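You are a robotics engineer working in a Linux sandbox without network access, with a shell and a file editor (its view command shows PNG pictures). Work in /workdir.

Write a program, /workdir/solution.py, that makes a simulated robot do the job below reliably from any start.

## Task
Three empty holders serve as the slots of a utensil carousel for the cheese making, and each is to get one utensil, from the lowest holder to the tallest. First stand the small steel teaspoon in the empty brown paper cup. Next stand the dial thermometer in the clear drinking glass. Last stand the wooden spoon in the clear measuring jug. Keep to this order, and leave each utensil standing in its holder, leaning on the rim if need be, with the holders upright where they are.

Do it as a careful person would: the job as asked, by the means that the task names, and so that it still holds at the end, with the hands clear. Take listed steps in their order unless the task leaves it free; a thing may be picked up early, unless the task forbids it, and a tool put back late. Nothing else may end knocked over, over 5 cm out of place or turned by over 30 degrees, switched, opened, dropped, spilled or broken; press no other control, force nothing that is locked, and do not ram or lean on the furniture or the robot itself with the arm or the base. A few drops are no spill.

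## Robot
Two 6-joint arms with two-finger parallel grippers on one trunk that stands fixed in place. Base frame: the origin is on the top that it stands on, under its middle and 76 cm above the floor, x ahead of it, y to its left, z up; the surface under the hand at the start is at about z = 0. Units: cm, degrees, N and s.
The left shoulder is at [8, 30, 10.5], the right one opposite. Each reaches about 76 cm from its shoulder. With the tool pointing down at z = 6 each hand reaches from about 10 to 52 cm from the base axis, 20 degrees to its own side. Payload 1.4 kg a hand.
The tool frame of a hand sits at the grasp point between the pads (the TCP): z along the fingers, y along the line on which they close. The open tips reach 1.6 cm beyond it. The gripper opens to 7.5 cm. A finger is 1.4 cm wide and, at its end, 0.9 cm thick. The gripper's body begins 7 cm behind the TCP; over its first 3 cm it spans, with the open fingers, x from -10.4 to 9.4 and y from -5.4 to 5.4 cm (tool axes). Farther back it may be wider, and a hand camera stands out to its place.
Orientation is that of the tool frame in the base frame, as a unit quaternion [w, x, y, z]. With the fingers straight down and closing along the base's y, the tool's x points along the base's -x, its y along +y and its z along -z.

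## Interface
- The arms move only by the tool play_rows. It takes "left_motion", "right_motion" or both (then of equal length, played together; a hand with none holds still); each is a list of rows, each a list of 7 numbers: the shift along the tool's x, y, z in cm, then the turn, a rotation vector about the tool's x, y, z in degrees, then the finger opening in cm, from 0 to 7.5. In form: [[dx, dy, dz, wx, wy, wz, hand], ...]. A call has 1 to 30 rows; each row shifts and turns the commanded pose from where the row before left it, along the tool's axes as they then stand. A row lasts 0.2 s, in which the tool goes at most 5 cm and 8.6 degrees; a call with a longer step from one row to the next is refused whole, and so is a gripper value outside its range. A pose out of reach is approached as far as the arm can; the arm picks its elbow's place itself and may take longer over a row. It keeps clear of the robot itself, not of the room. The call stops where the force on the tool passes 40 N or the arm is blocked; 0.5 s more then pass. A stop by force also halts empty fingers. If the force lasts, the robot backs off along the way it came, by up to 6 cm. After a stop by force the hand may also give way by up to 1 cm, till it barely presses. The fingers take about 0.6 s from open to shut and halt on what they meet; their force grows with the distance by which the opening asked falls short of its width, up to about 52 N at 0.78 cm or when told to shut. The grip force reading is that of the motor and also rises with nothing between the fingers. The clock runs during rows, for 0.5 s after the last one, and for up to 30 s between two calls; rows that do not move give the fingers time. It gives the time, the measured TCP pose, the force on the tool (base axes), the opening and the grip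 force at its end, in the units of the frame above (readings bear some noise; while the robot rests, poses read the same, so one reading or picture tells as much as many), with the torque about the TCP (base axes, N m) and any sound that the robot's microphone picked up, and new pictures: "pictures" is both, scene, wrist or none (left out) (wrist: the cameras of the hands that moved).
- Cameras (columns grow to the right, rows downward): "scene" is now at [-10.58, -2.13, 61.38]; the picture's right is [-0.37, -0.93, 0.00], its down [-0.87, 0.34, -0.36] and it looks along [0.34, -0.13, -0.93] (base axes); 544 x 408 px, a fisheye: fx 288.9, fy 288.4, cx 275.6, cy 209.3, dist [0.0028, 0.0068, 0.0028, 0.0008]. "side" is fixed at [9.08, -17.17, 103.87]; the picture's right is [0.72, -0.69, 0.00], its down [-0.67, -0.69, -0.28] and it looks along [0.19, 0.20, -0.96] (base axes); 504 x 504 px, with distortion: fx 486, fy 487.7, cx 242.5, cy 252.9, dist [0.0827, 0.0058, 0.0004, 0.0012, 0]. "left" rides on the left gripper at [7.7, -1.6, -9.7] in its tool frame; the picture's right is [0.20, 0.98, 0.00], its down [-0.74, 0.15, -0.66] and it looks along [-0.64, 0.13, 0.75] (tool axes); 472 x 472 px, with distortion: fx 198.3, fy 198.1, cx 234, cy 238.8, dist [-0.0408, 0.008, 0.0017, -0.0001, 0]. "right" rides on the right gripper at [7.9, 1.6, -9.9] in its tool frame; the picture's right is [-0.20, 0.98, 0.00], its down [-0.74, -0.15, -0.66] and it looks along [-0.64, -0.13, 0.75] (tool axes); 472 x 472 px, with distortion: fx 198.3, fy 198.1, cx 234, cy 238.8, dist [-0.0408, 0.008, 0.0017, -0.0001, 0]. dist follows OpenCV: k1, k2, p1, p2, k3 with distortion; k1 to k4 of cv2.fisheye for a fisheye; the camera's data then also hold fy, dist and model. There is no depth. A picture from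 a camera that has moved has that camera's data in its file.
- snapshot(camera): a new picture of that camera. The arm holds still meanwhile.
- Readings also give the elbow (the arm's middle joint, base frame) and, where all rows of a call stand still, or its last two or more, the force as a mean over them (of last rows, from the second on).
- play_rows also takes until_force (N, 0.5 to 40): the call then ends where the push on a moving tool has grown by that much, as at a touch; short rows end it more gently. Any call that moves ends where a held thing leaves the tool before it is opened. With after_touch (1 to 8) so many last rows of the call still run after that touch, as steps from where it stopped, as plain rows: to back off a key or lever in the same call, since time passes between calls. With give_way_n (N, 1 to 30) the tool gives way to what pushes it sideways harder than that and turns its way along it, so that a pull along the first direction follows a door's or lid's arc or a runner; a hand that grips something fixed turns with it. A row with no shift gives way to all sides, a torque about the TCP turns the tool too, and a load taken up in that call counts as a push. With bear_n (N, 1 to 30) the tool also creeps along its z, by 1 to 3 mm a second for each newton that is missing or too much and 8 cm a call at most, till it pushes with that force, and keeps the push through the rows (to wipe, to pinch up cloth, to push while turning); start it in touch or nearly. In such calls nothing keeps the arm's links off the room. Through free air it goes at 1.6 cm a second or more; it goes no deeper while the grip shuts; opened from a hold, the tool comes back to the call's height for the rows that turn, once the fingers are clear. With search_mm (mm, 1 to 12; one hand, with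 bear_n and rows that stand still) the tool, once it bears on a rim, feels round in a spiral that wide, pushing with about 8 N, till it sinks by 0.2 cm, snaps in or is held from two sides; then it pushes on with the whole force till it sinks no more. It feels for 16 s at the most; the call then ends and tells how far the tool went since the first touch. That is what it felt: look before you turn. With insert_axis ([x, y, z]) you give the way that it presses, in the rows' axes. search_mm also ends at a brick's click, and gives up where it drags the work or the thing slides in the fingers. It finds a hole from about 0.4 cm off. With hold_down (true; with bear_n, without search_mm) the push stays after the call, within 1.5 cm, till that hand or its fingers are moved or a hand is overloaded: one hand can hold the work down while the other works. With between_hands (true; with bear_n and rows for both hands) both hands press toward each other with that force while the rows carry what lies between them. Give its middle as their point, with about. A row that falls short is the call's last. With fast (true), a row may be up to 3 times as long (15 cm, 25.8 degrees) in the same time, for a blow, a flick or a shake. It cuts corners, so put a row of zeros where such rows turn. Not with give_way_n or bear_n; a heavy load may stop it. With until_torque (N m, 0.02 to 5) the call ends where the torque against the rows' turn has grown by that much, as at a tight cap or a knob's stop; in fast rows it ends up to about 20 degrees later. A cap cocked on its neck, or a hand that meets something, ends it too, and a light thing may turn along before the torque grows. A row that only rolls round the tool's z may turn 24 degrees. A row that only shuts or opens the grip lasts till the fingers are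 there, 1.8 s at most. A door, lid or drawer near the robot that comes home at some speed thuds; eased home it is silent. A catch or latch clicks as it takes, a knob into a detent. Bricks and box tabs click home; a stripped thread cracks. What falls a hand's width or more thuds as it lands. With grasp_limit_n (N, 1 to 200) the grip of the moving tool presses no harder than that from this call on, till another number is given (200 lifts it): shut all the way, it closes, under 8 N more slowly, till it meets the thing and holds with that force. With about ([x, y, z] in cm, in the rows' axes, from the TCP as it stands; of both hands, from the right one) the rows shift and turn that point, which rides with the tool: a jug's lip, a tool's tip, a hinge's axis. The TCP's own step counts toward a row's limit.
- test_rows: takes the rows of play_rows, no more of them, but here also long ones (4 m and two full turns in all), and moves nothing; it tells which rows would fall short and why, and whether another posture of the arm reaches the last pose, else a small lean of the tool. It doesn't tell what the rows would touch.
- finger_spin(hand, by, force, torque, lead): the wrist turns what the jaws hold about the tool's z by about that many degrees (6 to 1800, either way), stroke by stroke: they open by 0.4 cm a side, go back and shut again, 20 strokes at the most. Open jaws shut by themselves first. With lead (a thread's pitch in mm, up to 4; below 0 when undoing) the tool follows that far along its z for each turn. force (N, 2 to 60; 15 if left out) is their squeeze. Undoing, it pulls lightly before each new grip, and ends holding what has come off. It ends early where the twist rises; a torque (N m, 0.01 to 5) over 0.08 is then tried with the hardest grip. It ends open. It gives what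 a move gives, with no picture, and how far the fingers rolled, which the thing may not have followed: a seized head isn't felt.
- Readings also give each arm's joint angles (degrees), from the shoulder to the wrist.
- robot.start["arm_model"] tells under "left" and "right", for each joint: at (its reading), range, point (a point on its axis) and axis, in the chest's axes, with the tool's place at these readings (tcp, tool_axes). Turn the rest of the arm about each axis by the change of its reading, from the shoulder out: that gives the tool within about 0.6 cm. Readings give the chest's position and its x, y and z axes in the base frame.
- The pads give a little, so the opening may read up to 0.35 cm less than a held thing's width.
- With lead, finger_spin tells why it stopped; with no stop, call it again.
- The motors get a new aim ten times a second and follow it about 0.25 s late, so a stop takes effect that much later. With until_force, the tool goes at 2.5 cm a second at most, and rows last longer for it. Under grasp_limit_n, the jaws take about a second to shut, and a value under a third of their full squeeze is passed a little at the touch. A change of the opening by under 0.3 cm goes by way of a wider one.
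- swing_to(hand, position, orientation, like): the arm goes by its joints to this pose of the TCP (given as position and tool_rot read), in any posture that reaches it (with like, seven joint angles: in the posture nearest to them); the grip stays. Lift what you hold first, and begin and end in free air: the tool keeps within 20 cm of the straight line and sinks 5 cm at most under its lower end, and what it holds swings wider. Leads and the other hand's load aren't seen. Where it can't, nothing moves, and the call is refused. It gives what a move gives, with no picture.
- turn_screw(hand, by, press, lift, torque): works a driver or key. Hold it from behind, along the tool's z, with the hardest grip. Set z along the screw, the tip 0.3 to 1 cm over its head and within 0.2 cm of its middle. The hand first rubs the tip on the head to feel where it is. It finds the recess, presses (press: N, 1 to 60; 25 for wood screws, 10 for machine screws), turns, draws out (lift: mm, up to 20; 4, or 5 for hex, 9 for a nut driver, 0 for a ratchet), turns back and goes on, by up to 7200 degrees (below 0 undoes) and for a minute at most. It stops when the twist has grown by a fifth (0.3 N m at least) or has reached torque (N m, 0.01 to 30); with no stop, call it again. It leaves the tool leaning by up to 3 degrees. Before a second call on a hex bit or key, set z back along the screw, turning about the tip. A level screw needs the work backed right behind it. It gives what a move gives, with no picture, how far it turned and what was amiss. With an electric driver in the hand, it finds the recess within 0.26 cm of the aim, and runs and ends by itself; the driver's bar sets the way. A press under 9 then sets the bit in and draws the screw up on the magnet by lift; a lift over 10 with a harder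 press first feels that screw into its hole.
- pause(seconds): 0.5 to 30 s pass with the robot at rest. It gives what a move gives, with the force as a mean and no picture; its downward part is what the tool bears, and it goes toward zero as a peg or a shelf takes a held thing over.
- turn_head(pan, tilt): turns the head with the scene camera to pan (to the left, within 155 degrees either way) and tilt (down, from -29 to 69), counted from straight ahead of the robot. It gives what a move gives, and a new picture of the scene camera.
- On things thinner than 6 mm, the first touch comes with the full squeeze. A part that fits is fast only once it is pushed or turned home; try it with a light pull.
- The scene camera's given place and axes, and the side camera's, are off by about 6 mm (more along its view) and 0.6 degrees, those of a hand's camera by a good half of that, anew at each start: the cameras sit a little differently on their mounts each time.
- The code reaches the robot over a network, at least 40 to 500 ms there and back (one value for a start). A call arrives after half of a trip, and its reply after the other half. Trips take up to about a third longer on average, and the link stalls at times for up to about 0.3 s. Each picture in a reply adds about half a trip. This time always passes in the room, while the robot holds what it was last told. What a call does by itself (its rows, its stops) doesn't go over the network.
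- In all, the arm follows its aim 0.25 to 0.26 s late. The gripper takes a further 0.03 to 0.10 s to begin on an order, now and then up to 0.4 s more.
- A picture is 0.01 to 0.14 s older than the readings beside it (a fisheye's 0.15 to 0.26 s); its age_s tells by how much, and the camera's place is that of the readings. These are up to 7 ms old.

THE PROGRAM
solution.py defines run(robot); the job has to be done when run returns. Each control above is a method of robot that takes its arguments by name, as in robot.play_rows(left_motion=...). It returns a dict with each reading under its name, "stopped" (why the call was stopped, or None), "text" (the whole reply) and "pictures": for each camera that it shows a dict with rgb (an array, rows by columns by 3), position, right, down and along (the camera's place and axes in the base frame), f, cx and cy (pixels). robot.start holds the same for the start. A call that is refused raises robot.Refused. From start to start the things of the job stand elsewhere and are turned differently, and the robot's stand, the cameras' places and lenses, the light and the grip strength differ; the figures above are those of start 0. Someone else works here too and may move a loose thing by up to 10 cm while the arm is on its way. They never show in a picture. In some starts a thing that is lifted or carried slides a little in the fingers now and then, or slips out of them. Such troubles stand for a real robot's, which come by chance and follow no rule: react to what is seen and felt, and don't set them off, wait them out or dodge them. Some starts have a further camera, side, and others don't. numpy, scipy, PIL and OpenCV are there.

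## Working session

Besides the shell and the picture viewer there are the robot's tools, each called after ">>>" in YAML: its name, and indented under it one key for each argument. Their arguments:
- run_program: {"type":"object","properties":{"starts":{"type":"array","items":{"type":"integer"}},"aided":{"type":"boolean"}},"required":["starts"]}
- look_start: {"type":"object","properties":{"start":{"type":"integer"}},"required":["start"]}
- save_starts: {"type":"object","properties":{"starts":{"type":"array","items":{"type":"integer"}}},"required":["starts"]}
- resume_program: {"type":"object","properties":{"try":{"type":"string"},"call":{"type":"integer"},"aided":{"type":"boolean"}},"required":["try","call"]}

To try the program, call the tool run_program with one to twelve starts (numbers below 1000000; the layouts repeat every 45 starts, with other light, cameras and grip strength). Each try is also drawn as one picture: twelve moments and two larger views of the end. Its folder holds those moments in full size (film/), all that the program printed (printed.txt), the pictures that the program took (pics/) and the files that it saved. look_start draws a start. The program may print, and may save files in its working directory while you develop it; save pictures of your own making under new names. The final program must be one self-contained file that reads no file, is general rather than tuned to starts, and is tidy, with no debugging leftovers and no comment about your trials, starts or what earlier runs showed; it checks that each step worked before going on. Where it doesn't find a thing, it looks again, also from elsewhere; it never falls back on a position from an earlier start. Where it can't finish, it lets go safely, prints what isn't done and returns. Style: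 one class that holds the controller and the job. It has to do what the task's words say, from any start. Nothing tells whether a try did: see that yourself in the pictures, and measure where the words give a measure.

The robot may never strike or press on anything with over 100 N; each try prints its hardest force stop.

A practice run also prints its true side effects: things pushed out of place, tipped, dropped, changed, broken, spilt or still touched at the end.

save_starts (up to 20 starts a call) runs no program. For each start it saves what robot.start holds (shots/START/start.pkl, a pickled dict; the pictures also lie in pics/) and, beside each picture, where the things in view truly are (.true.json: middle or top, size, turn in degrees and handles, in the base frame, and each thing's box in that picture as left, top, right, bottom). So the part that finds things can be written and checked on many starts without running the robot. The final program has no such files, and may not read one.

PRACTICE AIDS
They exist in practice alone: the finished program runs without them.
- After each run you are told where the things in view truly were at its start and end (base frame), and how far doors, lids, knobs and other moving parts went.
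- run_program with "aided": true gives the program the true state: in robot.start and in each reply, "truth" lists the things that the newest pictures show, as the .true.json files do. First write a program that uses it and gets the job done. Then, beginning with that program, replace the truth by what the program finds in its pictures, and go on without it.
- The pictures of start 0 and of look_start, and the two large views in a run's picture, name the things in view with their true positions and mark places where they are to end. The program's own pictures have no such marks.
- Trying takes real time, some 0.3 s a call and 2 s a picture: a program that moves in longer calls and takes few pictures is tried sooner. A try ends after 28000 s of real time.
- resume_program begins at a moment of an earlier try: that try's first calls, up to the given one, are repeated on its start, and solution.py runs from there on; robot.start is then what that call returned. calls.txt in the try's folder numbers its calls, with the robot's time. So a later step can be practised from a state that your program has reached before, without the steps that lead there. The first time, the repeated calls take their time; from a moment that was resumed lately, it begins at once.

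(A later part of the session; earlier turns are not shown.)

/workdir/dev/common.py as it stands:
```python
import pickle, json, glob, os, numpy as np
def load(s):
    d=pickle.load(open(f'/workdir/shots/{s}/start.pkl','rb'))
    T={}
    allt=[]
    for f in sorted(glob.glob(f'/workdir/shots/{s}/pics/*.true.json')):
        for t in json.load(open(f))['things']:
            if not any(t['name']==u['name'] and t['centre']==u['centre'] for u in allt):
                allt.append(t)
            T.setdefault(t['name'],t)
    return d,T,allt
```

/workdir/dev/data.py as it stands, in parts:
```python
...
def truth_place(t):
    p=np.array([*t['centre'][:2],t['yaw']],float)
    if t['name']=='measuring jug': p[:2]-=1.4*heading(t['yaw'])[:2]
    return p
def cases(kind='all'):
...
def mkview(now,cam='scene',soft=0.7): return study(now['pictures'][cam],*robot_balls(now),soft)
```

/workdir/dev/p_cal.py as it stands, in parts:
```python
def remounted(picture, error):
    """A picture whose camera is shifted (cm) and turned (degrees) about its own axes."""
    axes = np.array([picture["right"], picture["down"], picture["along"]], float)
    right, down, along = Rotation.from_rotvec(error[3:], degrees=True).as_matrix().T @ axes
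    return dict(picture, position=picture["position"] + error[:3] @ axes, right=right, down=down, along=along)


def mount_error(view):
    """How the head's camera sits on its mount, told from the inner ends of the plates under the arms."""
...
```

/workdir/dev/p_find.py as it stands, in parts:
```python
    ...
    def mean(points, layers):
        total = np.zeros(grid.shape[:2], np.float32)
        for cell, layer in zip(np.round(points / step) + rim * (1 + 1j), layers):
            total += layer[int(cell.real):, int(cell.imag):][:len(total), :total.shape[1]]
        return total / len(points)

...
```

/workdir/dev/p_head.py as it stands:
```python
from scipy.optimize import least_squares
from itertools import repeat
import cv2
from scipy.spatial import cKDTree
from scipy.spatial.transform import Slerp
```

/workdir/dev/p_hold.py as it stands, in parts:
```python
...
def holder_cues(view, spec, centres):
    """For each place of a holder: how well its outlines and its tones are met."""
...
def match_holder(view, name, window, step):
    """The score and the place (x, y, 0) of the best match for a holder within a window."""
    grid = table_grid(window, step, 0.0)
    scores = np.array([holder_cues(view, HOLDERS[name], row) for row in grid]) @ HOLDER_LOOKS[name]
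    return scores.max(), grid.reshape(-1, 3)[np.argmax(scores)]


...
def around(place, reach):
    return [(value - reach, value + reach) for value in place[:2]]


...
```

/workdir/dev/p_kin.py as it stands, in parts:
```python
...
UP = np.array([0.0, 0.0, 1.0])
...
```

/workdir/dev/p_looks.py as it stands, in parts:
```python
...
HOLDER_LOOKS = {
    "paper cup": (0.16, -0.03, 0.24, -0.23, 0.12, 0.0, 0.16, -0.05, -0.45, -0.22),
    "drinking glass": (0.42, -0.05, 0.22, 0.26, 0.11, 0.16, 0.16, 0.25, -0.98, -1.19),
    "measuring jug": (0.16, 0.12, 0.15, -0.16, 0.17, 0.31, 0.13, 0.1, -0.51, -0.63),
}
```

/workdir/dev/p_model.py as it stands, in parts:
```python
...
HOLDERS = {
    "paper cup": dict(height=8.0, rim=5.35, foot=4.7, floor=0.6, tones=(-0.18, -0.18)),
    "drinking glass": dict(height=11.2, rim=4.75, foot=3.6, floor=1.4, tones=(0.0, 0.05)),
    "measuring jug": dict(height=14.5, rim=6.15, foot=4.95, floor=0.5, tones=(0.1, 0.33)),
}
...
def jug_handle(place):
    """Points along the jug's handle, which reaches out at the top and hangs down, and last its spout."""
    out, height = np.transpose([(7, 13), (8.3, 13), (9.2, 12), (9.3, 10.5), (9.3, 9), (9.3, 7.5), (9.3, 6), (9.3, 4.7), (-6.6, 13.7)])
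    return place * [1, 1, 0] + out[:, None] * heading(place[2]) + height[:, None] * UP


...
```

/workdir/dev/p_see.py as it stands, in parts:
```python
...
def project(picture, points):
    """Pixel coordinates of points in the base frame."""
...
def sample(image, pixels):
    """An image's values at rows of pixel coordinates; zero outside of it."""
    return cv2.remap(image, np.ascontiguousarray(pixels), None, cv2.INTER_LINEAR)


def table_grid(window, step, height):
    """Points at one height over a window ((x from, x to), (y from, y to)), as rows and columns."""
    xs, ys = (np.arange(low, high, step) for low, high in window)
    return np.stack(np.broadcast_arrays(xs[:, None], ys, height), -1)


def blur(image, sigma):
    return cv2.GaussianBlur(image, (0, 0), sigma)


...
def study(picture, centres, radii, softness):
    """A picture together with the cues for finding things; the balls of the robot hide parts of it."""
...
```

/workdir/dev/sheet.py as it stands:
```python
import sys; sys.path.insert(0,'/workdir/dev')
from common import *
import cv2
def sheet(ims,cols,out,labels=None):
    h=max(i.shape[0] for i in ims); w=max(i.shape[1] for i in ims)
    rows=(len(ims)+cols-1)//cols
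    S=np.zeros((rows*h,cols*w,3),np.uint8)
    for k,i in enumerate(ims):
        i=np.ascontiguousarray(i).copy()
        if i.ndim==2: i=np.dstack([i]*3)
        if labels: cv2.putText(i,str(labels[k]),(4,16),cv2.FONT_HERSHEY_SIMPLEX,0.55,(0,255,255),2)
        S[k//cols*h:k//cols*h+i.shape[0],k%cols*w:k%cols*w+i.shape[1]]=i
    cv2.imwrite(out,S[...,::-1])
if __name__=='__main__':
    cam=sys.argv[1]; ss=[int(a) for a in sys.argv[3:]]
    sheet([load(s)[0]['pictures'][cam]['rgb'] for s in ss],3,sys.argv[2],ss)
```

View /workdir/view/a.png

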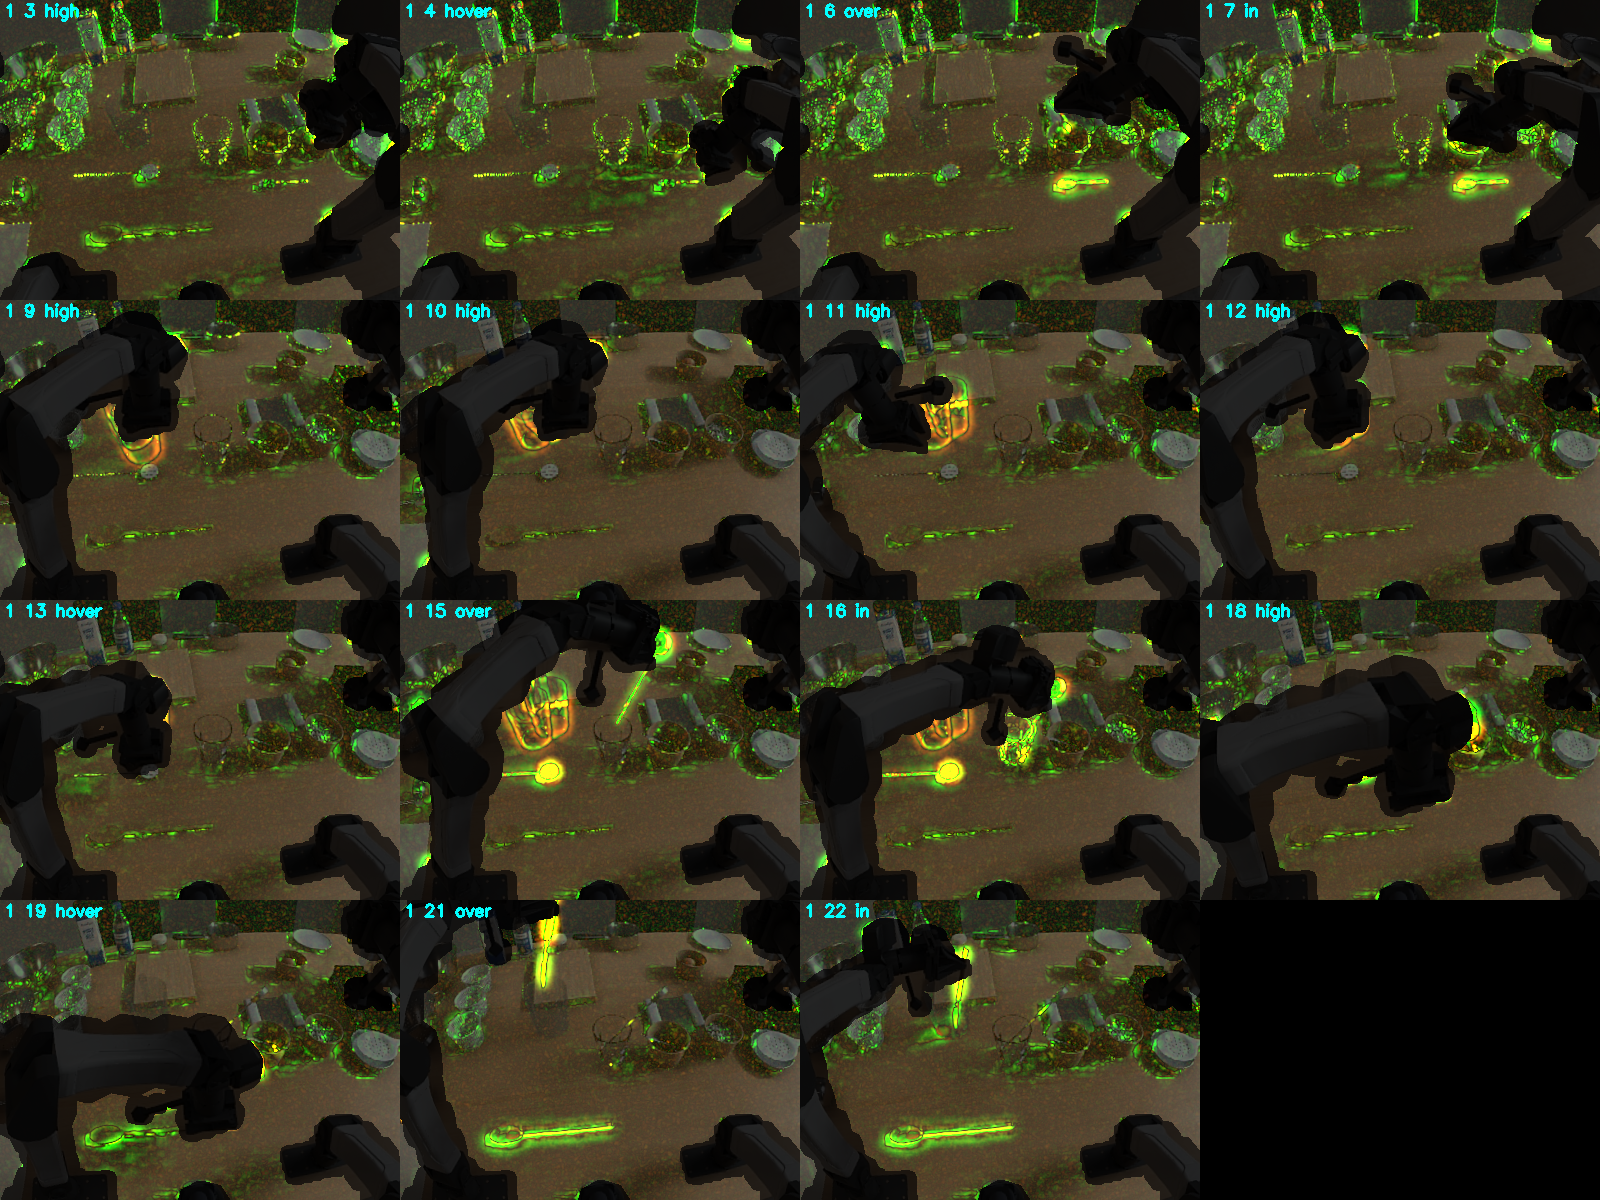

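```bash
cd /workdir/dev; cat > h2.py <<'E'
from data import *
from multiprocessing import Pool
cv2.setNumThreads(1)
def one(c):
    n,d,T=c; name='measuring jug'
    if name not in T: return
    e=mount_error(study(d['pictures']['scene'],np.zeros((0,3)),np.zeros(0),0.7)); v=remounted(mkview(d),e)
    tp=truth_place(T[name]); s,p=match_holder(v,name,around(tp,1.2),0.1)
    if s<0.7: return
    yaws=np.arange(0,360,5.0)
    bars=np.array([jug_handle(p+y*UP)[:-1] for y in yaws]); px=project(v,bars)
    return n,tp[2],sample(v['tones'],px)[...,0],sample(v['shown'],px),np.degrees(np.arctan2(*(p-v['position'])[1::-1]))
if __name__=='__main__':
    with Pool(2) as p: R=[r for r in p.imap(one,cases('all')) if r]
    pickle.dump(R,open('h2.pkl','wb'))
E
export OMP_NUM_THREADS=1 OPENBLAS_NUM_THREADS=1; python h2.py; cat > h3.py <<'E'
import pickle,numpy as np
np.set_printoptions(precision=2,suppress=True,linewidth=200)
R=pickle.load(open('h2.pkl','rb')); yaws=np.arange(0,360,5.0); print(len(R))
for thr in(0.04,0.06,0.08,0.1):
  for cnt in(1,2,3):
    miss=[];left=[];front=[]
    for n,y,c,s,az in R:
        bare=(np.abs(c)<thr)&(s>0.99); ok=bare.sum(1)<cnt
        d=np.abs((yaws-y+180)%360-180)
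        if not ok[d<=10].any(): miss.append((n,int((y-az)%360)))
        left.append(ok.mean()); f=np.abs((yaws-az)%360-180)<60; front.append(ok[f&(d>20)].mean())
    print(thr,cnt,'left %.2f front %.2f'%(np.mean(left),np.mean(front)),len(miss),miss[:8])
E
python h3.py
```

```text
103
0.04 1 left 0.27 front 0.26 11 [('s21', 89), ('s24', 254), ('s35', 257), ('s49', 255), ('s66', 93), ('s72', 271), ('s73', 335), ('s88', 257)]
0.04 2 left 0.53 front 0.63 5 [('s24', 254), ('s35', 257), ('s73', 335), ('s88', 257), ('08_4.0', 258)]
0.04 3 left 0.72 front 0.79 1 [('s73', 335)]
0.06 1 left 0.15 front 0.11 18 [('s3', 76), ('s21', 89), ('s24', 254), ('s35', 257), ('s43', 254), ('s48', 78), ('s49', 255), ('s66', 93)]
0.06 2 left 0.34 front 0.44 8 [('s21', 89), ('s24', 254), ('s35', 257), ('s73', 335), ('s88', 257), ('s93', 77), ('08_4.0', 258), ('08_4.1', 253)]
0.06 3 left 0.52 front 0.58 4 [('s35', 257), ('s73', 335), ('s88', 257), ('08_4.0', 258)]
0.08 1 left 0.11 front 0.08 34 [('s3', 76), ('s6', 72), ('s10', 90), ('s20', 264), ('s21', 89), ('s24', 254), ('s27', 276), ('s35', 257)]
0.08 2 left 0.25 front 0.36 15 [('s3', 76), ('s20', 264), ('s21', 89), ('s24', 254), ('s35', 257), ('s49', 255), ('s72', 271), ('s73', 335)]
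0.08 3 left 0.40 front 0.49 9 [('s35', 257), ('s49', 255), ('s72', 271), ('s73', 335), ('s88', 257), ('s97', 254), ('08_4.0', 258), ('08_4.1', 253)]
0.1 1 left 0.09 front 0.06 48 [('s0', 86), ('s2', 271), ('s3', 76), ('s4', 251), ('s6', 72), ('s7', 254), ('s10', 90), ('s11', 254)]
0.1 2 left 0.21 front 0.32 33 [('s2', 271), ('s3', 76), ('s4', 251), ('s7', 254), ('s11', 254), ('s20', 264), ('s21', 89), ('s24', 254)]
0.1 3 left 0.33 front 0.45 16 [('s7', 254), ('s11', 254), ('s21', 89), ('s35', 257), ('s43', 254), ('s49', 255), ('s72', 271), ('s73', 335)]
```

```bash
cd /workdir/dev; cat > c2.py <<'E'
from data import *
from scipy.ndimage import maximum_filter
def scores(view,name,grid): return np.array([holder_cues(view,HOLDERS[name],row) for row in grid])@HOLDER_LOOKS[name]
def masked(v,m): return dict(v,lines=v['lines']*m[...,None],tones=v['tones']*m[...,None])
for f in sorted(glob.glob('/workdir/runs/008*/log.pkl')):
    L=pickle.load(open(f,'rb'))
    for i,e in enumerate(L):
        now=e['scene']; T={t['name']:t for t in now['truth']}
        if e['tag'] in('survey','clear','laid'): ref=mkview(now); T0=T; continue
        v=mkview(now); a,b=masked(ref,v['shown']),masked(v,ref['shown']); o=f'{f.split("/")[3][-1]} {i:2d} {e["tag"]:6s} {e["name"][:4]}'; t0=time.time()
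        for name in HOLDERS:
            if name not in T0: continue
            p=truth_place(T0[name]); g=table_grid(around(p,11.25),0.45,0.0)
            sa,sb=scores(a,name,g),scores(b,name,g)
            gone=(sa-maximum_filter(sb,5)); new=(sb-maximum_filter(sa,5))
            mv=np.linalg.norm(truth_place(T[name])[:2]-p[:2]) if name in T else -1
            o+=f' | {name[:3]} mv{mv:4.1f} ref {sa[22:29,22:29].max():5.2f} gone {gone[22:29,22:29].max():5.2f} new {new.max():4.2f} {sb.flat[new.argmax()]:5.2f}'
        print(o,'%.1f'%(time.time()-t0))
E
python c2.py
```

```text
0  3 high   teas | pap mv 0.0 ref  0.86 gone  0.02 new 0.04 -0.07 | dri mv 0.0 ref  0.88 gone  0.01 new 0.05  0.10 | mea mv 0.0 ref  0.88 gone  0.03 new 0.05 -0.19 0.5
0  4 hover  teas | pap mv 0.0 ref  0.98 gone -0.01 new 0.03  0.22 | dri mv 0.0 ref  0.88 gone  0.02 new 0.05  0.21 | mea mv 0.0 ref  0.88 gone  0.03 new 0.05 -0.16 0.5
0  5 lifted teas | pap mv 0.0 ref  0.98 gone -0.01 new 0.02 -0.18 | dri mv 0.0 ref  0.88 gone  0.02 new 0.07  0.13 | mea mv 0.0 ref  0.88 gone  0.03 new 0.05 -0.21 0.6
0  6 over   teas | pap mv 0.0 ref  0.98 gone -0.02 new 0.04  0.14 | dri mv 0.0 ref  0.88 gone  0.00 new 0.08  0.01 | mea mv 0.0 ref  0.88 gone  0.02 new 0.04 -0.22 0.5
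0  7 in     teas | pap mv 0.0 ref  0.71 gone  0.04 new 0.03  0.22 | dri mv 0.0 ref  0.76 gone  0.06 new 0.09  0.14 | mea mv 0.0 ref  0.88 gone  0.02 new 0.06 -0.18 0.5
0  9 high   dial | pap mv 0.0 ref  0.98 gone -0.00 new 0.04  1.02 | dri mv 0.0 ref  0.87 gone  0.01 new 0.07  0.04 | mea mv 0.0 ref  0.33 gone  0.01 new 0.05 -0.17 0.5
0 10 hover  dial | pap mv 0.0 ref  0.98 gone  0.00 new 0.03  0.11 | dri mv 0.0 ref  0.76 gone  0.04 new 0.21  0.18 | mea mv 0.0 ref -0.16 gone  0.01 new 0.15 -0.12 0.5
0 11 lifted dial | pap mv 0.0 ref  0.98 gone  0.03 new 0.05  0.20 | dri mv 0.0 ref  0.76 gone  0.03 new 0.21  0.17 | mea mv 0.0 ref -0.12 gone  0.02 new 0.15 -0.04 0.5
0 12 over   dial | pap mv 0.0 ref  0.98 gone -0.00 new 0.05  1.03 | dri mv 0.0 ref  0.87 gone  0.11 new 0.16 -0.33 | mea mv 0.0 ref  0.84 gone -0.02 new 0.02 -0.24 0.5
0 13 in     dial | pap mv 0.0 ref  0.98 gone  0.02 new 0.10 -0.10 | dri mv 0.3 ref  0.46 gone  0.00 new 0.20 -0.11 | mea mv 0.0 ref  0.60 gone -0.02 new 0.06 -0.17 0.5
0 15 high   wood | pap mv 0.0 ref  1.00 gone -0.00 new 0.05  0.03 | dri mv 0.0 ref  0.86 gone -0.01 new 0.05  0.07 | mea mv 0.0 ref  0.83 gone  0.07 new 0.10 -0.11 0.5
0 16 hover  wood | pap mv 0.0 ref  1.00 gone -0.00 new 0.03  0.20 | dri mv 0.0 ref  0.86 gone -0.02 new 0.04  0.24 | mea mv 0.0 ref  0.86 gone  0.01 new 0.08 -0.16 0.5
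0 17 lifted wood | pap mv 0.0 ref  1.00 gone  0.00 new 0.05 -0.01 | dri mv 0.0 ref  0.86 gone -0.02 new 0.06  0.04 | mea mv 0.0 ref  0.86 gone -0.00 new 0.08 -0.16 0.6
0 18 over   wood | pap mv 0.0 ref  1.00 gone  0.03 new 0.07  0.23 | dri mv 0.0 ref  0.86 gone -0.02 new 0.09 -0.09 | mea mv 0.0 ref  0.86 gone  0.07 new 0.07 -0.02 0.5
0 19 in     wood | pap mv 0.0 ref  1.00 gone  0.04 new 0.07  0.24 | dri mv 0.0 ref  0.86 gone -0.01 new 0.07  0.10 | mea mv 0.0 ref  0.83 gone -0.03 new 0.29  0.10 0.6
1  3 high   teas | pap mv 0.0 ref  0.94 gone  0.00 new 0.05 -0.07 | dri mv 0.0 ref  0.91 gone -0.01 new 0.10  1.01 | mea mv 0.0 ref  1.06 gone  0.03 new 0.08  0.11 0.5
1  4 hover  teas | pap mv 0.0 ref  0.94 gone  0.03 new 0.08  0.11 | dri mv 0.0 ref  0.91 gone -0.05 new 0.12  0.09 | mea mv 0.0 ref  1.06 gone  0.03 new 0.08  0.11 0.5
1  5 lifted teas | pap mv 0.0 ref  0.94 gone  0.05 new 0.11 -0.03 | dri mv 0.0 ref  0.91 gone -0.04 new 0.12 -0.14 | mea mv 0.0 ref  1.06 gone  0.03 new 0.09  0.12 0.5
1  6 over   teas | pap mv 0.0 ref  0.94 gone  0.05 new 0.07 -0.06 | dri mv 0.0 ref  0.91 gone -0.05 new 0.09  0.14 | mea mv 0.0 ref  1.06 gone  0.05 new 0.08  0.11 0.5
1  7 in     teas | pap mv 0.0 ref  0.72 gone  0.03 new 0.07  0.28 | dri mv 0.0 ref  0.91 gone -0.01 new 0.17  0.01 | mea mv 0.0 ref  1.06 gone  0.03 new 0.09  0.12 0.5
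1  9 high   dial | pap mv 0.0 ref  0.81 gone  0.01 new 0.07  0.19 | dri mv 0.0 ref  0.98 gone  0.01 new 0.08  0.01 | mea mv 6.1 ref  0.44 gone  0.30 new 0.58  0.63 0.5
1 10 high   dial | pap mv 0.0 ref  0.81 gone  0.02 new 0.03  0.15 | dri mv 0.0 ref  0.98 gone  0.01 new 0.08  0.17 | mea mv 5.7 ref  0.45 gone  0.70 new 0.29  0.04 0.6
1 11 high   dial | pap mv 0.0 ref  0.81 gone  0.01 new 0.07  0.19 | dri mv 0.0 ref  0.98 gone  0.01 new 0.13  0.06 | mea mv 6.1 ref  0.62 gone  0.83 new 1.18  1.05 0.6
1 12 high   dial | pap mv 0.0 ref  0.81 gone  0.02 new 0.06  0.18 | dri mv 0.0 ref  0.98 gone  0.01 new 0.13  0.05 | mea mv 6.1 ref  0.18 gone  0.41 new 0.58  0.32 0.5
1 13 hover  dial | pap mv 0.0 ref  0.81 gone  0.03 new 0.06  0.18 | dri mv 0.0 ref  0.98 gone -0.00 new 0.11  0.17 | mea mv 6.1 ref -0.09 gone  0.16 new 0.41  0.15 0.5
1 14 lifted dial | pap mv 0.0 ref  0.81 gone  0.02 new 0.03  0.15 | dri mv 0.0 ref  0.98 gone -0.01 new 0.07  0.12 | mea mv 6.1 ref -0.08 gone  0.15 new 0.35  0.10 0.6
1 15 over   dial | pap mv 0.0 ref  0.81 gone  0.03 new 0.06  0.18 | dri mv 0.0 ref  0.98 gone  0.05 new 0.15  0.08 | mea mv 6.1 ref  0.95 gone  1.24 new 1.17  1.05 0.5
1 16 in     dial | pap mv 0.0 ref  0.81 gone  0.04 new 0.10 -0.09 | dri mv 0.6 ref  0.74 gone  0.19 new 0.18  0.52 | mea mv 6.1 ref  0.50 gone  0.71 new 0.67  0.47 0.5
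1 18 high   wood | pap mv 0.0 ref  0.75 gone  0.12 new 0.13  0.02 | dri mv 0.0 ref -0.06 gone  0.00 new 0.17  0.11 | mea mv 0.0 ref -0.23 gone  0.00 new 0.06 -0.20 0.5
1 19 hover  wood | pap mv 0.0 ref  0.65 gone -0.02 new 0.16  0.07 | dri mv 0.0 ref  0.22 gone  0.01 new 0.21  0.26 | mea mv 0.0 ref  0.58 gone -0.00 new 0.04 -0.17 0.5
1 20 lifted wood | pap mv 0.0 ref  0.65 gone  0.02 new 0.19  0.08 | dri mv 0.0 ref  0.22 gone  0.01 new 0.18  0.23 | mea mv 0.0 ref  0.53 gone  0.01 new 0.04 -0.16 0.5
1 21 over   wood | pap mv 0.0 ref  0.80 gone  0.01 new 0.04 -0.11 | dri mv 0.0 ref  0.89 gone  0.02 new 0.06 -0.25 | mea mv 0.0 ref  1.10 gone  0.07 new 0.10  0.00 0.5
1 22 in     wood | pap mv 0.0 ref  0.80 gone  0.01 new 0.06 -0.19 | dri mv 0.0 ref  0.89 gone  0.02 new 0.10 -0.10 | mea mv 0.0 ref  0.95 gone  0.14 new 0.20  0.00 0.5
4  3 high   teas | pap mv 0.0 ref  0.88 gone  0.01 new 0.04 -0.08 | dri mv 0.0 ref  0.63 gone -0.03 new 0.06  0.08 | mea mv 0.0 ref  0.91 gone -0.02 new 0.03  0.03 0.5
4  4 hover  teas | pap mv 0.0 ref  0.68 gone -0.01 new 0.08 -0.02 | dri mv 0.0 ref  0.63 gone -0.03 new 0.05  0.24 | mea mv 0.0 ref  0.91 gone -0.04 new 0.02 -0.10 0.5
4  5 lifted teas | pap mv 0.0 ref  0.66 gone -0.02 new 0.06 -0.04 | dri mv 0.0 ref  0.63 gone -0.03 new 0.05 -0.06 | mea mv 0.0 ref  0.91 gone -0.04 new 0.03 -0.21 0.5
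4  7 high   teas | pap mv 0.0 ref  0.87 gone -0.02 new 0.04 -0.03 | dri mv 0.0 ref  0.61 gone -0.04 new 0.04 -0.05 | mea mv 0.0 ref  0.91 gone -0.04 new 0.04 -0.20 0.5
4  8 hover  teas | pap mv 0.0 ref  0.87 gone  0.02 new 0.10  0.01 | dri mv 0.0 ref  0.61 gone -0.05 new 0.07 -0.15 | mea mv 0.0 ref  0.91 gone -0.04 new 0.03 -0.18 0.5
4  9 lifted teas | pap mv 0.0 ref  0.87 gone  0.02 new 0.10  0.01 | dri mv 0.0 ref  0.61 gone -0.04 new 0.05 -0.11 | mea mv 0.0 ref  0.91 gone -0.04 new 0.04 -0.20 0.5
4 11 high   teas | pap mv 0.0 ref  0.46 gone  0.04 new 0.11  0.03 | dri mv 0.0 ref -0.06 gone  0.00 new 0.04  0.01 | mea mv 0.0 ref -0.20 gone  0.02 new 0.17 -0.12 0.6
4 12 hover  teas | pap mv 0.0 ref -0.05 gone  0.00 new 0.11  0.04 | dri mv 0.0 ref  0.33 gone -0.01 new 0.03  0.06 | mea mv 0.0 ref  0.63 gone -0.02 new 0.05 -0.20 0.5
4 13 lifted teas | pap mv 0.0 ref -0.06 gone  0.01 new 0.09  0.04 | dri mv 0.0 ref  0.34 gone -0.02 new 0.02 -0.17 | mea mv 0.0 ref  0.63 gone -0.01 new 0.05 -0.19 0.5
4 14 over   teas | pap mv 0.0 ref  0.83 gone  0.06 new 0.11 -0.10 | dri mv 0.0 ref  0.62 gone -0.06 new 0.04 -0.01 | mea mv 0.0 ref  0.92 gone -0.02 new 0.03 -0.27 0.5
4 15 in     teas | pap mv 0.0 ref  0.63 gone  0.09 new 0.19 -0.02 | dri mv 0.0 ref  0.62 gone -0.04 new 0.04 -0.11 | mea mv 0.0 ref  0.92 gone -0.02 new 0.04 -0.11 0.5
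4 17 high   dial | pap mv 0.0 ref  0.89 gone -0.01 new 0.04  0.24 | dri mv 0.0 ref  0.54 gone -0.03 new 0.07  0.01 | mea mv 0.0 ref  0.53 gone  0.09 new 0.13 -0.01 0.5
4 18 hover  dial | pap mv 0.0 ref  0.89 gone -0.00 new 0.04 -0.04 | dri mv 0.0 ref  0.43 gone -0.02 new 0.09  0.03 | mea mv 0.0 ref  0.15 gone  0.05 new 0.11 -0.11 0.5
4 19 lifted dial | pap mv 0.0 ref  0.89 gone  0.01 new 0.07  0.09 | dri mv 0.0 ref  0.44 gone  0.03 new 0.17  0.02 | mea mv 0.0 ref  0.22 gone  0.16 new 0.14 -0.09 0.5
4 20 over   dial | pap mv 0.0 ref  0.89 gone -0.01 new 0.04 -0.15 | dri mv 0.0 ref  0.57 gone  0.01 new 0.11  0.13 | mea mv 0.0 ref  0.86 gone -0.00 new 0.05 -0.18 0.5
4 21 in     dial | pap mv 0.0 ref  0.89 gone -0.00 new 0.07 -0.12 | dri mv 0.4 ref  0.24 gone  0.09 new 0.15  0.15 | mea mv 0.0 ref  0.45 gone -0.01 new 0.07 -0.19 0.5
4 23 high   wood | pap mv 0.0 ref  0.02 gone  0.01 new 0.15  0.03 | dri mv 0.0 ref  0.24 gone  0.00 new 0.06  0.03 | mea mv 0.0 ref -0.13 gone -0.01 new 0.09 -0.14 0.5
4 24 hover  wood | pap mv 0.0 ref -0.12 gone  0.00 new 0.05 -0.06 | dri mv 0.0 ref  0.22 gone -0.04 new 0.18  0.07 | mea mv 0.0 ref  0.05 gone  0.01 new 0.08 -0.18 0.5
4 25 lifted wood | pap mv 0.0 ref -0.12 gone  0.00 new 0.06 -0.06 | dri mv 0.0 ref  0.22 gone -0.05 new 0.20  0.10 | mea mv 0.0 ref  0.08 gone  0.01 new 0.03 -0.22 0.5
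4 26 over   wood | pap mv 0.0 ref  0.86 gone  0.00 new 0.04  0.11 | dri mv 0.0 ref  0.52 gone -0.02 new 0.04  0.28 | mea mv 0.0 ref  0.92 gone  0.05 new 0.10 -0.08 0.5
4 27 in     wood | pap mv 0.0 ref  0.77 gone  0.01 new 0.05 -0.05 | dri mv 0.0 ref  0.03 gone  0.03 new 0.19  0.18 | mea mv 1.8 ref  0.42 gone  0.30 new 0.33  0.32 0.5
5  3 high   teas | pap mv 0.0 ref  0.04 gone  0.00 new 0.05  0.12 | dri mv 0.0 ref  0.35 gone  0.15 new 0.25  0.20 | mea mv 0.0 ref  1.10 gone  0.01 new 0.05 -0.13 0.5
5  4 hover  teas | pap mv 0.0 ref -0.12 gone  0.00 new 0.03 -0.08 | dri mv 0.0 ref  1.05 gone -0.03 new 0.04 -0.01 | mea mv 0.0 ref  1.10 gone  0.01 new 0.03 -0.02 0.5
5  5 lifted teas | pap mv 0.0 ref -0.12 gone  0.00 new 0.04 -0.08 | dri mv 0.0 ref  1.05 gone -0.01 new 0.06  0.01 | mea mv 0.0 ref  1.10 gone  0.00 new 0.04 -0.18 0.5
5  6 over   teas | pap mv 0.0 ref  1.01 gone -0.01 new 0.02 -0.15 | dri mv 0.0 ref  1.05 gone -0.02 new 0.13  0.29 | mea mv 0.0 ref  1.10 gone  0.00 new 0.03  0.03 0.5
5  7 in     teas | pap mv 0.0 ref  0.84 gone  0.06 new 0.14  0.09 | dri mv 0.0 ref  1.05 gone -0.05 new 0.16  0.01 | mea mv 0.0 ref  1.10 gone -0.01 new 0.05  0.05 0.5
5  9 high   dial | pap mv 0.0 ref  0.79 gone  0.03 new 0.07  0.03 | dri mv 0.0 ref  1.05 gone -0.02 new 0.04 -0.18 | mea mv 0.0 ref  0.43 gone  0.07 new 0.06 -0.26 0.5
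5 10 hover  dial | pap mv 0.0 ref  0.79 gone  0.02 new 0.06  0.07 | dri mv 0.0 ref  1.05 gone -0.04 new 0.06  0.10 | mea mv 0.0 ref  0.02 gone  0.04 new 0.08 -0.19 0.5
5 11 lifted dial | pap mv 0.0 ref  0.79 gone  0.02 new 0.04  0.07 | dri mv 0.0 ref  1.05 gone -0.02 new 0.04 -0.09 | mea mv 0.0 ref  0.05 gone  0.06 new 0.16 -0.12 0.5
5 12 over   dial | pap mv 0.0 ref  0.79 gone  0.03 new 0.08  0.09 | dri mv 0.0 ref  1.05 gone  0.05 new 0.09 -0.01 | mea mv 0.0 ref  0.79 gone  0.01 new 0.04 -0.14 0.5
5 13 in     dial | pap mv 0.0 ref  0.79 gone  0.07 new 0.08  0.10 | dri mv 0.2 ref  0.74 gone  0.06 new 0.10  0.06 | mea mv 0.0 ref  0.88 gone -0.02 new 0.06 -0.02 0.5
5 15 high   wood | pap mv 0.0 ref  0.74 gone  0.02 new 0.05  0.01 | dri mv 0.0 ref  0.98 gone -0.02 new 0.03 -0.05 | mea mv 0.0 ref  0.84 gone  0.10 new 0.10 -0.29 0.5
5 16 hover  wood | pap mv 0.0 ref  0.74 gone -0.03 new 0.03  0.02 | dri mv 0.0 ref  0.98 gone -0.01 new 0.03 -0.02 | mea mv 0.0 ref  1.11 gone  0.01 new 0.02 -0.13 0.5
5 17 lifted wood | pap mv 0.0 ref  0.74 gone -0.03 new 0.05 -0.10 | dri mv 0.0 ref  0.98 gone -0.01 new 0.04  0.04 | mea mv 0.0 ref  1.11 gone  0.01 new 0.03 -0.32 0.5
5 18 over   wood | pap mv 0.0 ref  0.74 gone -0.01 new 0.04 -0.01 | dri mv 0.0 ref  0.98 gone -0.02 new 0.04 -0.00 | mea mv 0.0 ref  1.11 gone  0.11 new 0.08 -0.16 0.5
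5 19 in     wood | pap mv 0.0 ref  0.74 gone  0.04 new 0.09  0.06 | dri mv 0.0 ref  0.98 gone  0.00 new 0.05  0.06 | mea mv 0.0 ref  1.05 gone  0.07 new 0.17 -0.04 0.5
6  3 high   teas | pap mv 0.0 ref  0.90 gone  0.02 new 0.03  0.08 | dri mv 0.0 ref  0.77 gone -0.01 new 0.04 -0.01 | mea mv 0.0 ref  1.02 gone -0.01 new 0.03 -0.05 0.5
6  4 hover  teas | pap mv 0.0 ref  0.90 gone  0.02 new 0.04 -0.08 | dri mv 0.0 ref  0.77 gone -0.01 new 0.05  0.05 | mea mv 0.0 ref  1.02 gone  0.01 new 0.03 -0.17 0.5
6  5 lifted teas | pap mv 0.0 ref  0.90 gone  0.01 new 0.12 -0.02 | dri mv 0.0 ref  0.77 gone -0.01 new 0.04  0.04 | mea mv 0.0 ref  1.02 gone  0.00 new 0.03  0.04 0.5
6  6 over   teas | pap mv 0.0 ref  0.90 gone  0.02 new 0.13 -0.07 | dri mv 0.0 ref  0.77 gone -0.00 new 0.08 -0.15 | mea mv 0.0 ref  1.02 gone -0.03 new 0.03 -0.05 0.5
6  7 in     teas | pap mv 0.0 ref  0.82 gone  0.12 new 0.09 -0.09 | dri mv 0.0 ref  0.77 gone -0.01 new 0.07 -0.21 | mea mv 0.0 ref  1.02 gone -0.01 new 0.04 -0.04 0.5
6  9 high   dial | pap mv 0.0 ref  0.83 gone  0.00 new 0.04 -0.13 | dri mv 0.0 ref  0.80 gone  0.03 new 0.06 -0.06 | mea mv 0.0 ref  0.11 gone  0.04 new 0.04 -0.25 0.5
6 10 hover  dial | pap mv 0.0 ref  0.83 gone -0.00 new 0.05 -0.15 | dri mv 0.0 ref  0.80 gone  0.03 new 0.04 -0.07 | mea mv 0.0 ref  0.05 gone  0.01 new 0.12 -0.14 0.5
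6 11 lifted dial | pap mv 0.0 ref  0.83 gone  0.01 new 0.04  0.09 | dri mv 0.0 ref  0.80 gone  0.02 new 0.10  0.01 | mea mv 0.0 ref  0.06 gone  0.01 new 0.19 -0.06 0.5
6 12 over   dial | pap mv 0.0 ref  0.83 gone -0.01 new 0.06 -0.12 | dri mv 0.0 ref  0.80 gone  0.10 new 0.18  0.20 | mea mv 0.0 ref  1.02 gone -0.01 new 0.04 -0.09 0.5
6 13 in     dial | pap mv 0.0 ref  0.83 gone -0.02 new 0.04 -0.03 | dri mv 0.1 ref  0.48 gone  0.01 new 0.18  0.14 | mea mv 0.0 ref  0.88 gone -0.01 new 0.04 -0.21 0.5
6 15 high   wood | pap mv 0.0 ref  0.83 gone -0.00 new 0.05 -0.00 | dri mv 0.0 ref  0.79 gone  0.01 new 0.03  0.22 | mea mv 0.0 ref  1.04 gone  0.00 new 0.02 -0.17 0.5
6 16 hover  wood | pap mv 0.0 ref  0.83 gone -0.00 new 0.04  0.26 | dri mv 0.0 ref  0.79 gone -0.00 new 0.03 -0.13 | mea mv 0.0 ref  1.04 gone -0.00 new 0.02 -0.14 0.5
6 17 lifted wood | pap mv 0.0 ref  0.83 gone  0.01 new 0.04 -0.01 | dri mv 0.0 ref  0.79 gone  0.00 new 0.03  0.18 | mea mv 0.0 ref  1.04 gone  0.00 new 0.04 -0.05 0.5
6 18 over   wood | pap mv 0.0 ref  0.83 gone -0.00 new 0.05  0.14 | dri mv 0.0 ref  0.79 gone  0.00 new 0.03  0.19 | mea mv 0.0 ref  1.04 gone  0.06 new 0.10  0.13 0.5
6 19 in     wood | pap mv 0.0 ref  0.83 gone -0.02 new 0.05  0.13 | dri mv 0.0 ref  0.79 gone  0.01 new 0.09 -0.06 | mea mv 0.0 ref  1.01 gone  0.10 new 0.15  0.00 0.5
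```

```bash
cd /workdir/dev; sed -i 's/bars=np.array(\[jug_handle(p+y\*UP)\[:-1\] for y in yaws\]); px=project(v,bars)/bars=np.array([np.vstack([jug_handle(p+y*UP)[:-1]+o*heading(y) for o in (-1.2,-.8,-.4,0,.4,.8,1.2)]) for y in yaws]); px=project(v,bars)/' h2.py; export OMP_NUM_THREADS=1 OPENBLAS_NUM_THREADS=1; python h2.py; cat > h3.py <<'E'
import pickle,numpy as np
np.set_printoptions(precision=2,suppress=True,linewidth=200)
R=pickle.load(open('h2.pkl','rb')); yaws=np.arange(0,360,5.0); print(len(R))
side=[c.reshape(72,7,8)[int(round(y/5))%72] for n,y,c,s,az in R if abs(abs((y-az)%360-180)-90)<25]
print(np.median(side,0))
for sel in([2,3,4],[1,3,5],[0,2,4],[0,1,2,3]):
 for thr in(0.05,0.07,0.09):
  for cnt in(1,2):
    miss=[];left=[];front=[]
    for n,y,c,s,az in R:
        c=c.reshape(72,7,8)[:,sel]; s=s.reshape(72,7,8)[:,sel]
        bare=((np.abs(c)<thr)&(s>0.99)).all(1)[:,2:]; ok=bare.sum(1)<cnt
        d=np.abs((yaws-y+180)%360-180)
        if not ok[d<=10].any(): miss.append((n,int((y-az)%360)))
        left.append(ok.mean()); f=np.abs((yaws-az)%360-180)<60; front.append(ok[f&(d>20)].mean())
    print(sel,thr,cnt,'left %.2f front %.2f'%(np.mean(left),np.mean(front)),len(miss),miss[:5])
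E
python h3.py
```

```text
103
[[ 0.32  0.16  0.01 -0.06 -0.06 -0.06 -0.06 -0.05]
 [ 0.26  0.16  0.05 -0.02 -0.03 -0.01 -0.    0.02]
 [ 0.18  0.17  0.11  0.04  0.03  0.07  0.1   0.11]
 [ 0.16  0.16  0.18  0.11  0.11  0.14  0.17  0.19]
 [ 0.17  0.18  0.19  0.14  0.13  0.13  0.14  0.14]
 [ 0.17  0.17  0.11  0.09  0.06  0.05  0.06  0.05]
 [ 0.17  0.12  0.02  0.01 -0.   -0.01 -0.01 -0.02]]
[2, 3, 4] 0.05 1 left 0.49 front 0.46 2 [('s73', 335), ('08_4.0', 258)]
[2, 3, 4] 0.05 2 left 0.71 front 0.72 2 [('s73', 335), ('08_4.0', 258)]
[2, 3, 4] 0.07 1 left 0.33 front 0.29 5 [('s35', 257), ('s72', 271), ('s73', 335), ('s88', 257), ('08_4.0', 258)]
[2, 3, 4] 0.07 2 left 0.54 front 0.55 4 [('s35', 257), ('s72', 271), ('s73', 335), ('08_4.0', 258)]
[2, 3, 4] 0.09 1 left 0.24 front 0.22 16 [('s2', 271), ('s10', 90), ('s24', 254), ('s35', 257), ('s47', 266)]
[2, 3, 4] 0.09 2 left 0.43 front 0.47 9 [('s24', 254), ('s35', 257), ('s49', 255), ('s72', 271), ('s73', 335)]
[1, 3, 5] 0.05 1 left 0.63 front 0.63 1 [('s73', 335)]
[1, 3, 5] 0.05 2 left 0.79 front 0.80 1 [('s73', 335)]
[1, 3, 5] 0.07 1 left 0.45 front 0.45 7 [('s21', 89), ('s35', 257), ('s72', 271), ('s73', 335), ('s88', 257)]
[1, 3, 5] 0.07 2 left 0.63 front 0.67 3 [('s35', 257), ('s73', 335), ('08_4.0', 258)]
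[1, 3, 5] 0.09 1 left 0.34 front 0.38 16 [('s2', 271), ('s21', 89), ('s35', 257), ('s43', 254), ('s47', 266)]
[1, 3, 5] 0.09 2 left 0.50 front 0.56 11 [('s2', 271), ('s35', 257), ('s49', 255), ('s72', 271), ('s73', 335)]
[0, 2, 4] 0.05 1 left 0.68 front 0.72 1 [('s73', 335)]
[0, 2, 4] 0.05 2 left 0.82 front 0.85 1 [('s73', 335)]
[0, 2, 4] 0.07 1 left 0.51 front 0.58 4 [('s35', 257), ('s72', 271), ('s73', 335), ('08_4.0', 258)]
[0, 2, 4] 0.07 2 left 0.66 front 0.72 1 [('s73', 335)]
[0, 2, 4] 0.09 1 left 0.40 front 0.50 15 [('s2', 271), ('s21', 89), ('s35', 257), ('s47', 266), ('s49', 255)]
[0, 2, 4] 0.09 2 left 0.53 front 0.62 7 [('s35', 257), ('s49', 255), ('s73', 335), ('s88', 257), ('s97', 254)]
[0, 1, 2, 3] 0.05 1 left 0.66 front 0.72 1 [('s73', 335)]
[0, 1, 2, 3] 0.05 2 left 0.81 front 0.86 1 [('s73', 335)]
[0, 1, 2, 3] 0.07 1 left 0.48 front 0.57 9 [('s21', 89), ('s35', 257), ('s49', 255), ('s66', 93), ('s72', 271)]
[0, 1, 2, 3] 0.07 2 left 0.64 front 0.71 3 [('s73', 335), ('s88', 257), ('08_4.0', 258)]
[0, 1, 2, 3] 0.09 1 left 0.37 front 0.50 18 [('s2', 271), ('s7', 254), ('s21', 89), ('s35', 257), ('s43', 254)]
[0, 1, 2, 3] 0.09 2 left 0.51 front 0.61 10 [('s35', 257), ('s49', 255), ('s72', 271), ('s73', 335), ('s88', 257)]
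```

```bash
cd /workdir/dev; cat > k1.py <<'E'
from data import *
from sheet import sheet
ims=[];lab=[]
for r in ['008_start0','008_start1','008_start4','008_start5','008_start6']:
    L=pickle.load(open(f'/workdir/runs/{r}/log.pkl','rb')); now=L[2]['scene']; v=mkview(now); T={t['name']:t for t in now['truth']}
    c=blur(np.abs(v['tones'][...,0]),1.2)
    e=blur(np.hypot(v['lines'][...,0],v['lines'][...,1]),2)
    im=v['rgb'].copy(); ims.append(im)
    ims.append(np.uint8(np.dstack([np.clip(-v['tones'][...,0]/0.25,0,1),0*np.clip(e,0,1),np.clip(v['tones'][...,0]/0.25,0,1)])*255+(c>0.1)[...,None]*np.array([0,90,0])))
    print([(t['name'],t['size']) for t in now['truth'] if 'size' in t][:40] if r[-1]=='0' else '')
sheet(ims[:8],3,'/workdir/view/a.png')
E
python k1.py
```

```text
[('teaspoon', [14.0, 2.9, 1.4]), ('paper cup', [11.2, 11.2, 8.0]), ('dial thermometer', [24.5, 5.0, 1.2]), ('drinking glass', [9.6, 9.4, 11.2]), ('wooden spoon', [29.9, 4.8, 1.6]), ('measuring jug', [17.3, 12.0, 14.5]), ('paper cup of salt', [11.2, 11.2, 8.0])]
```

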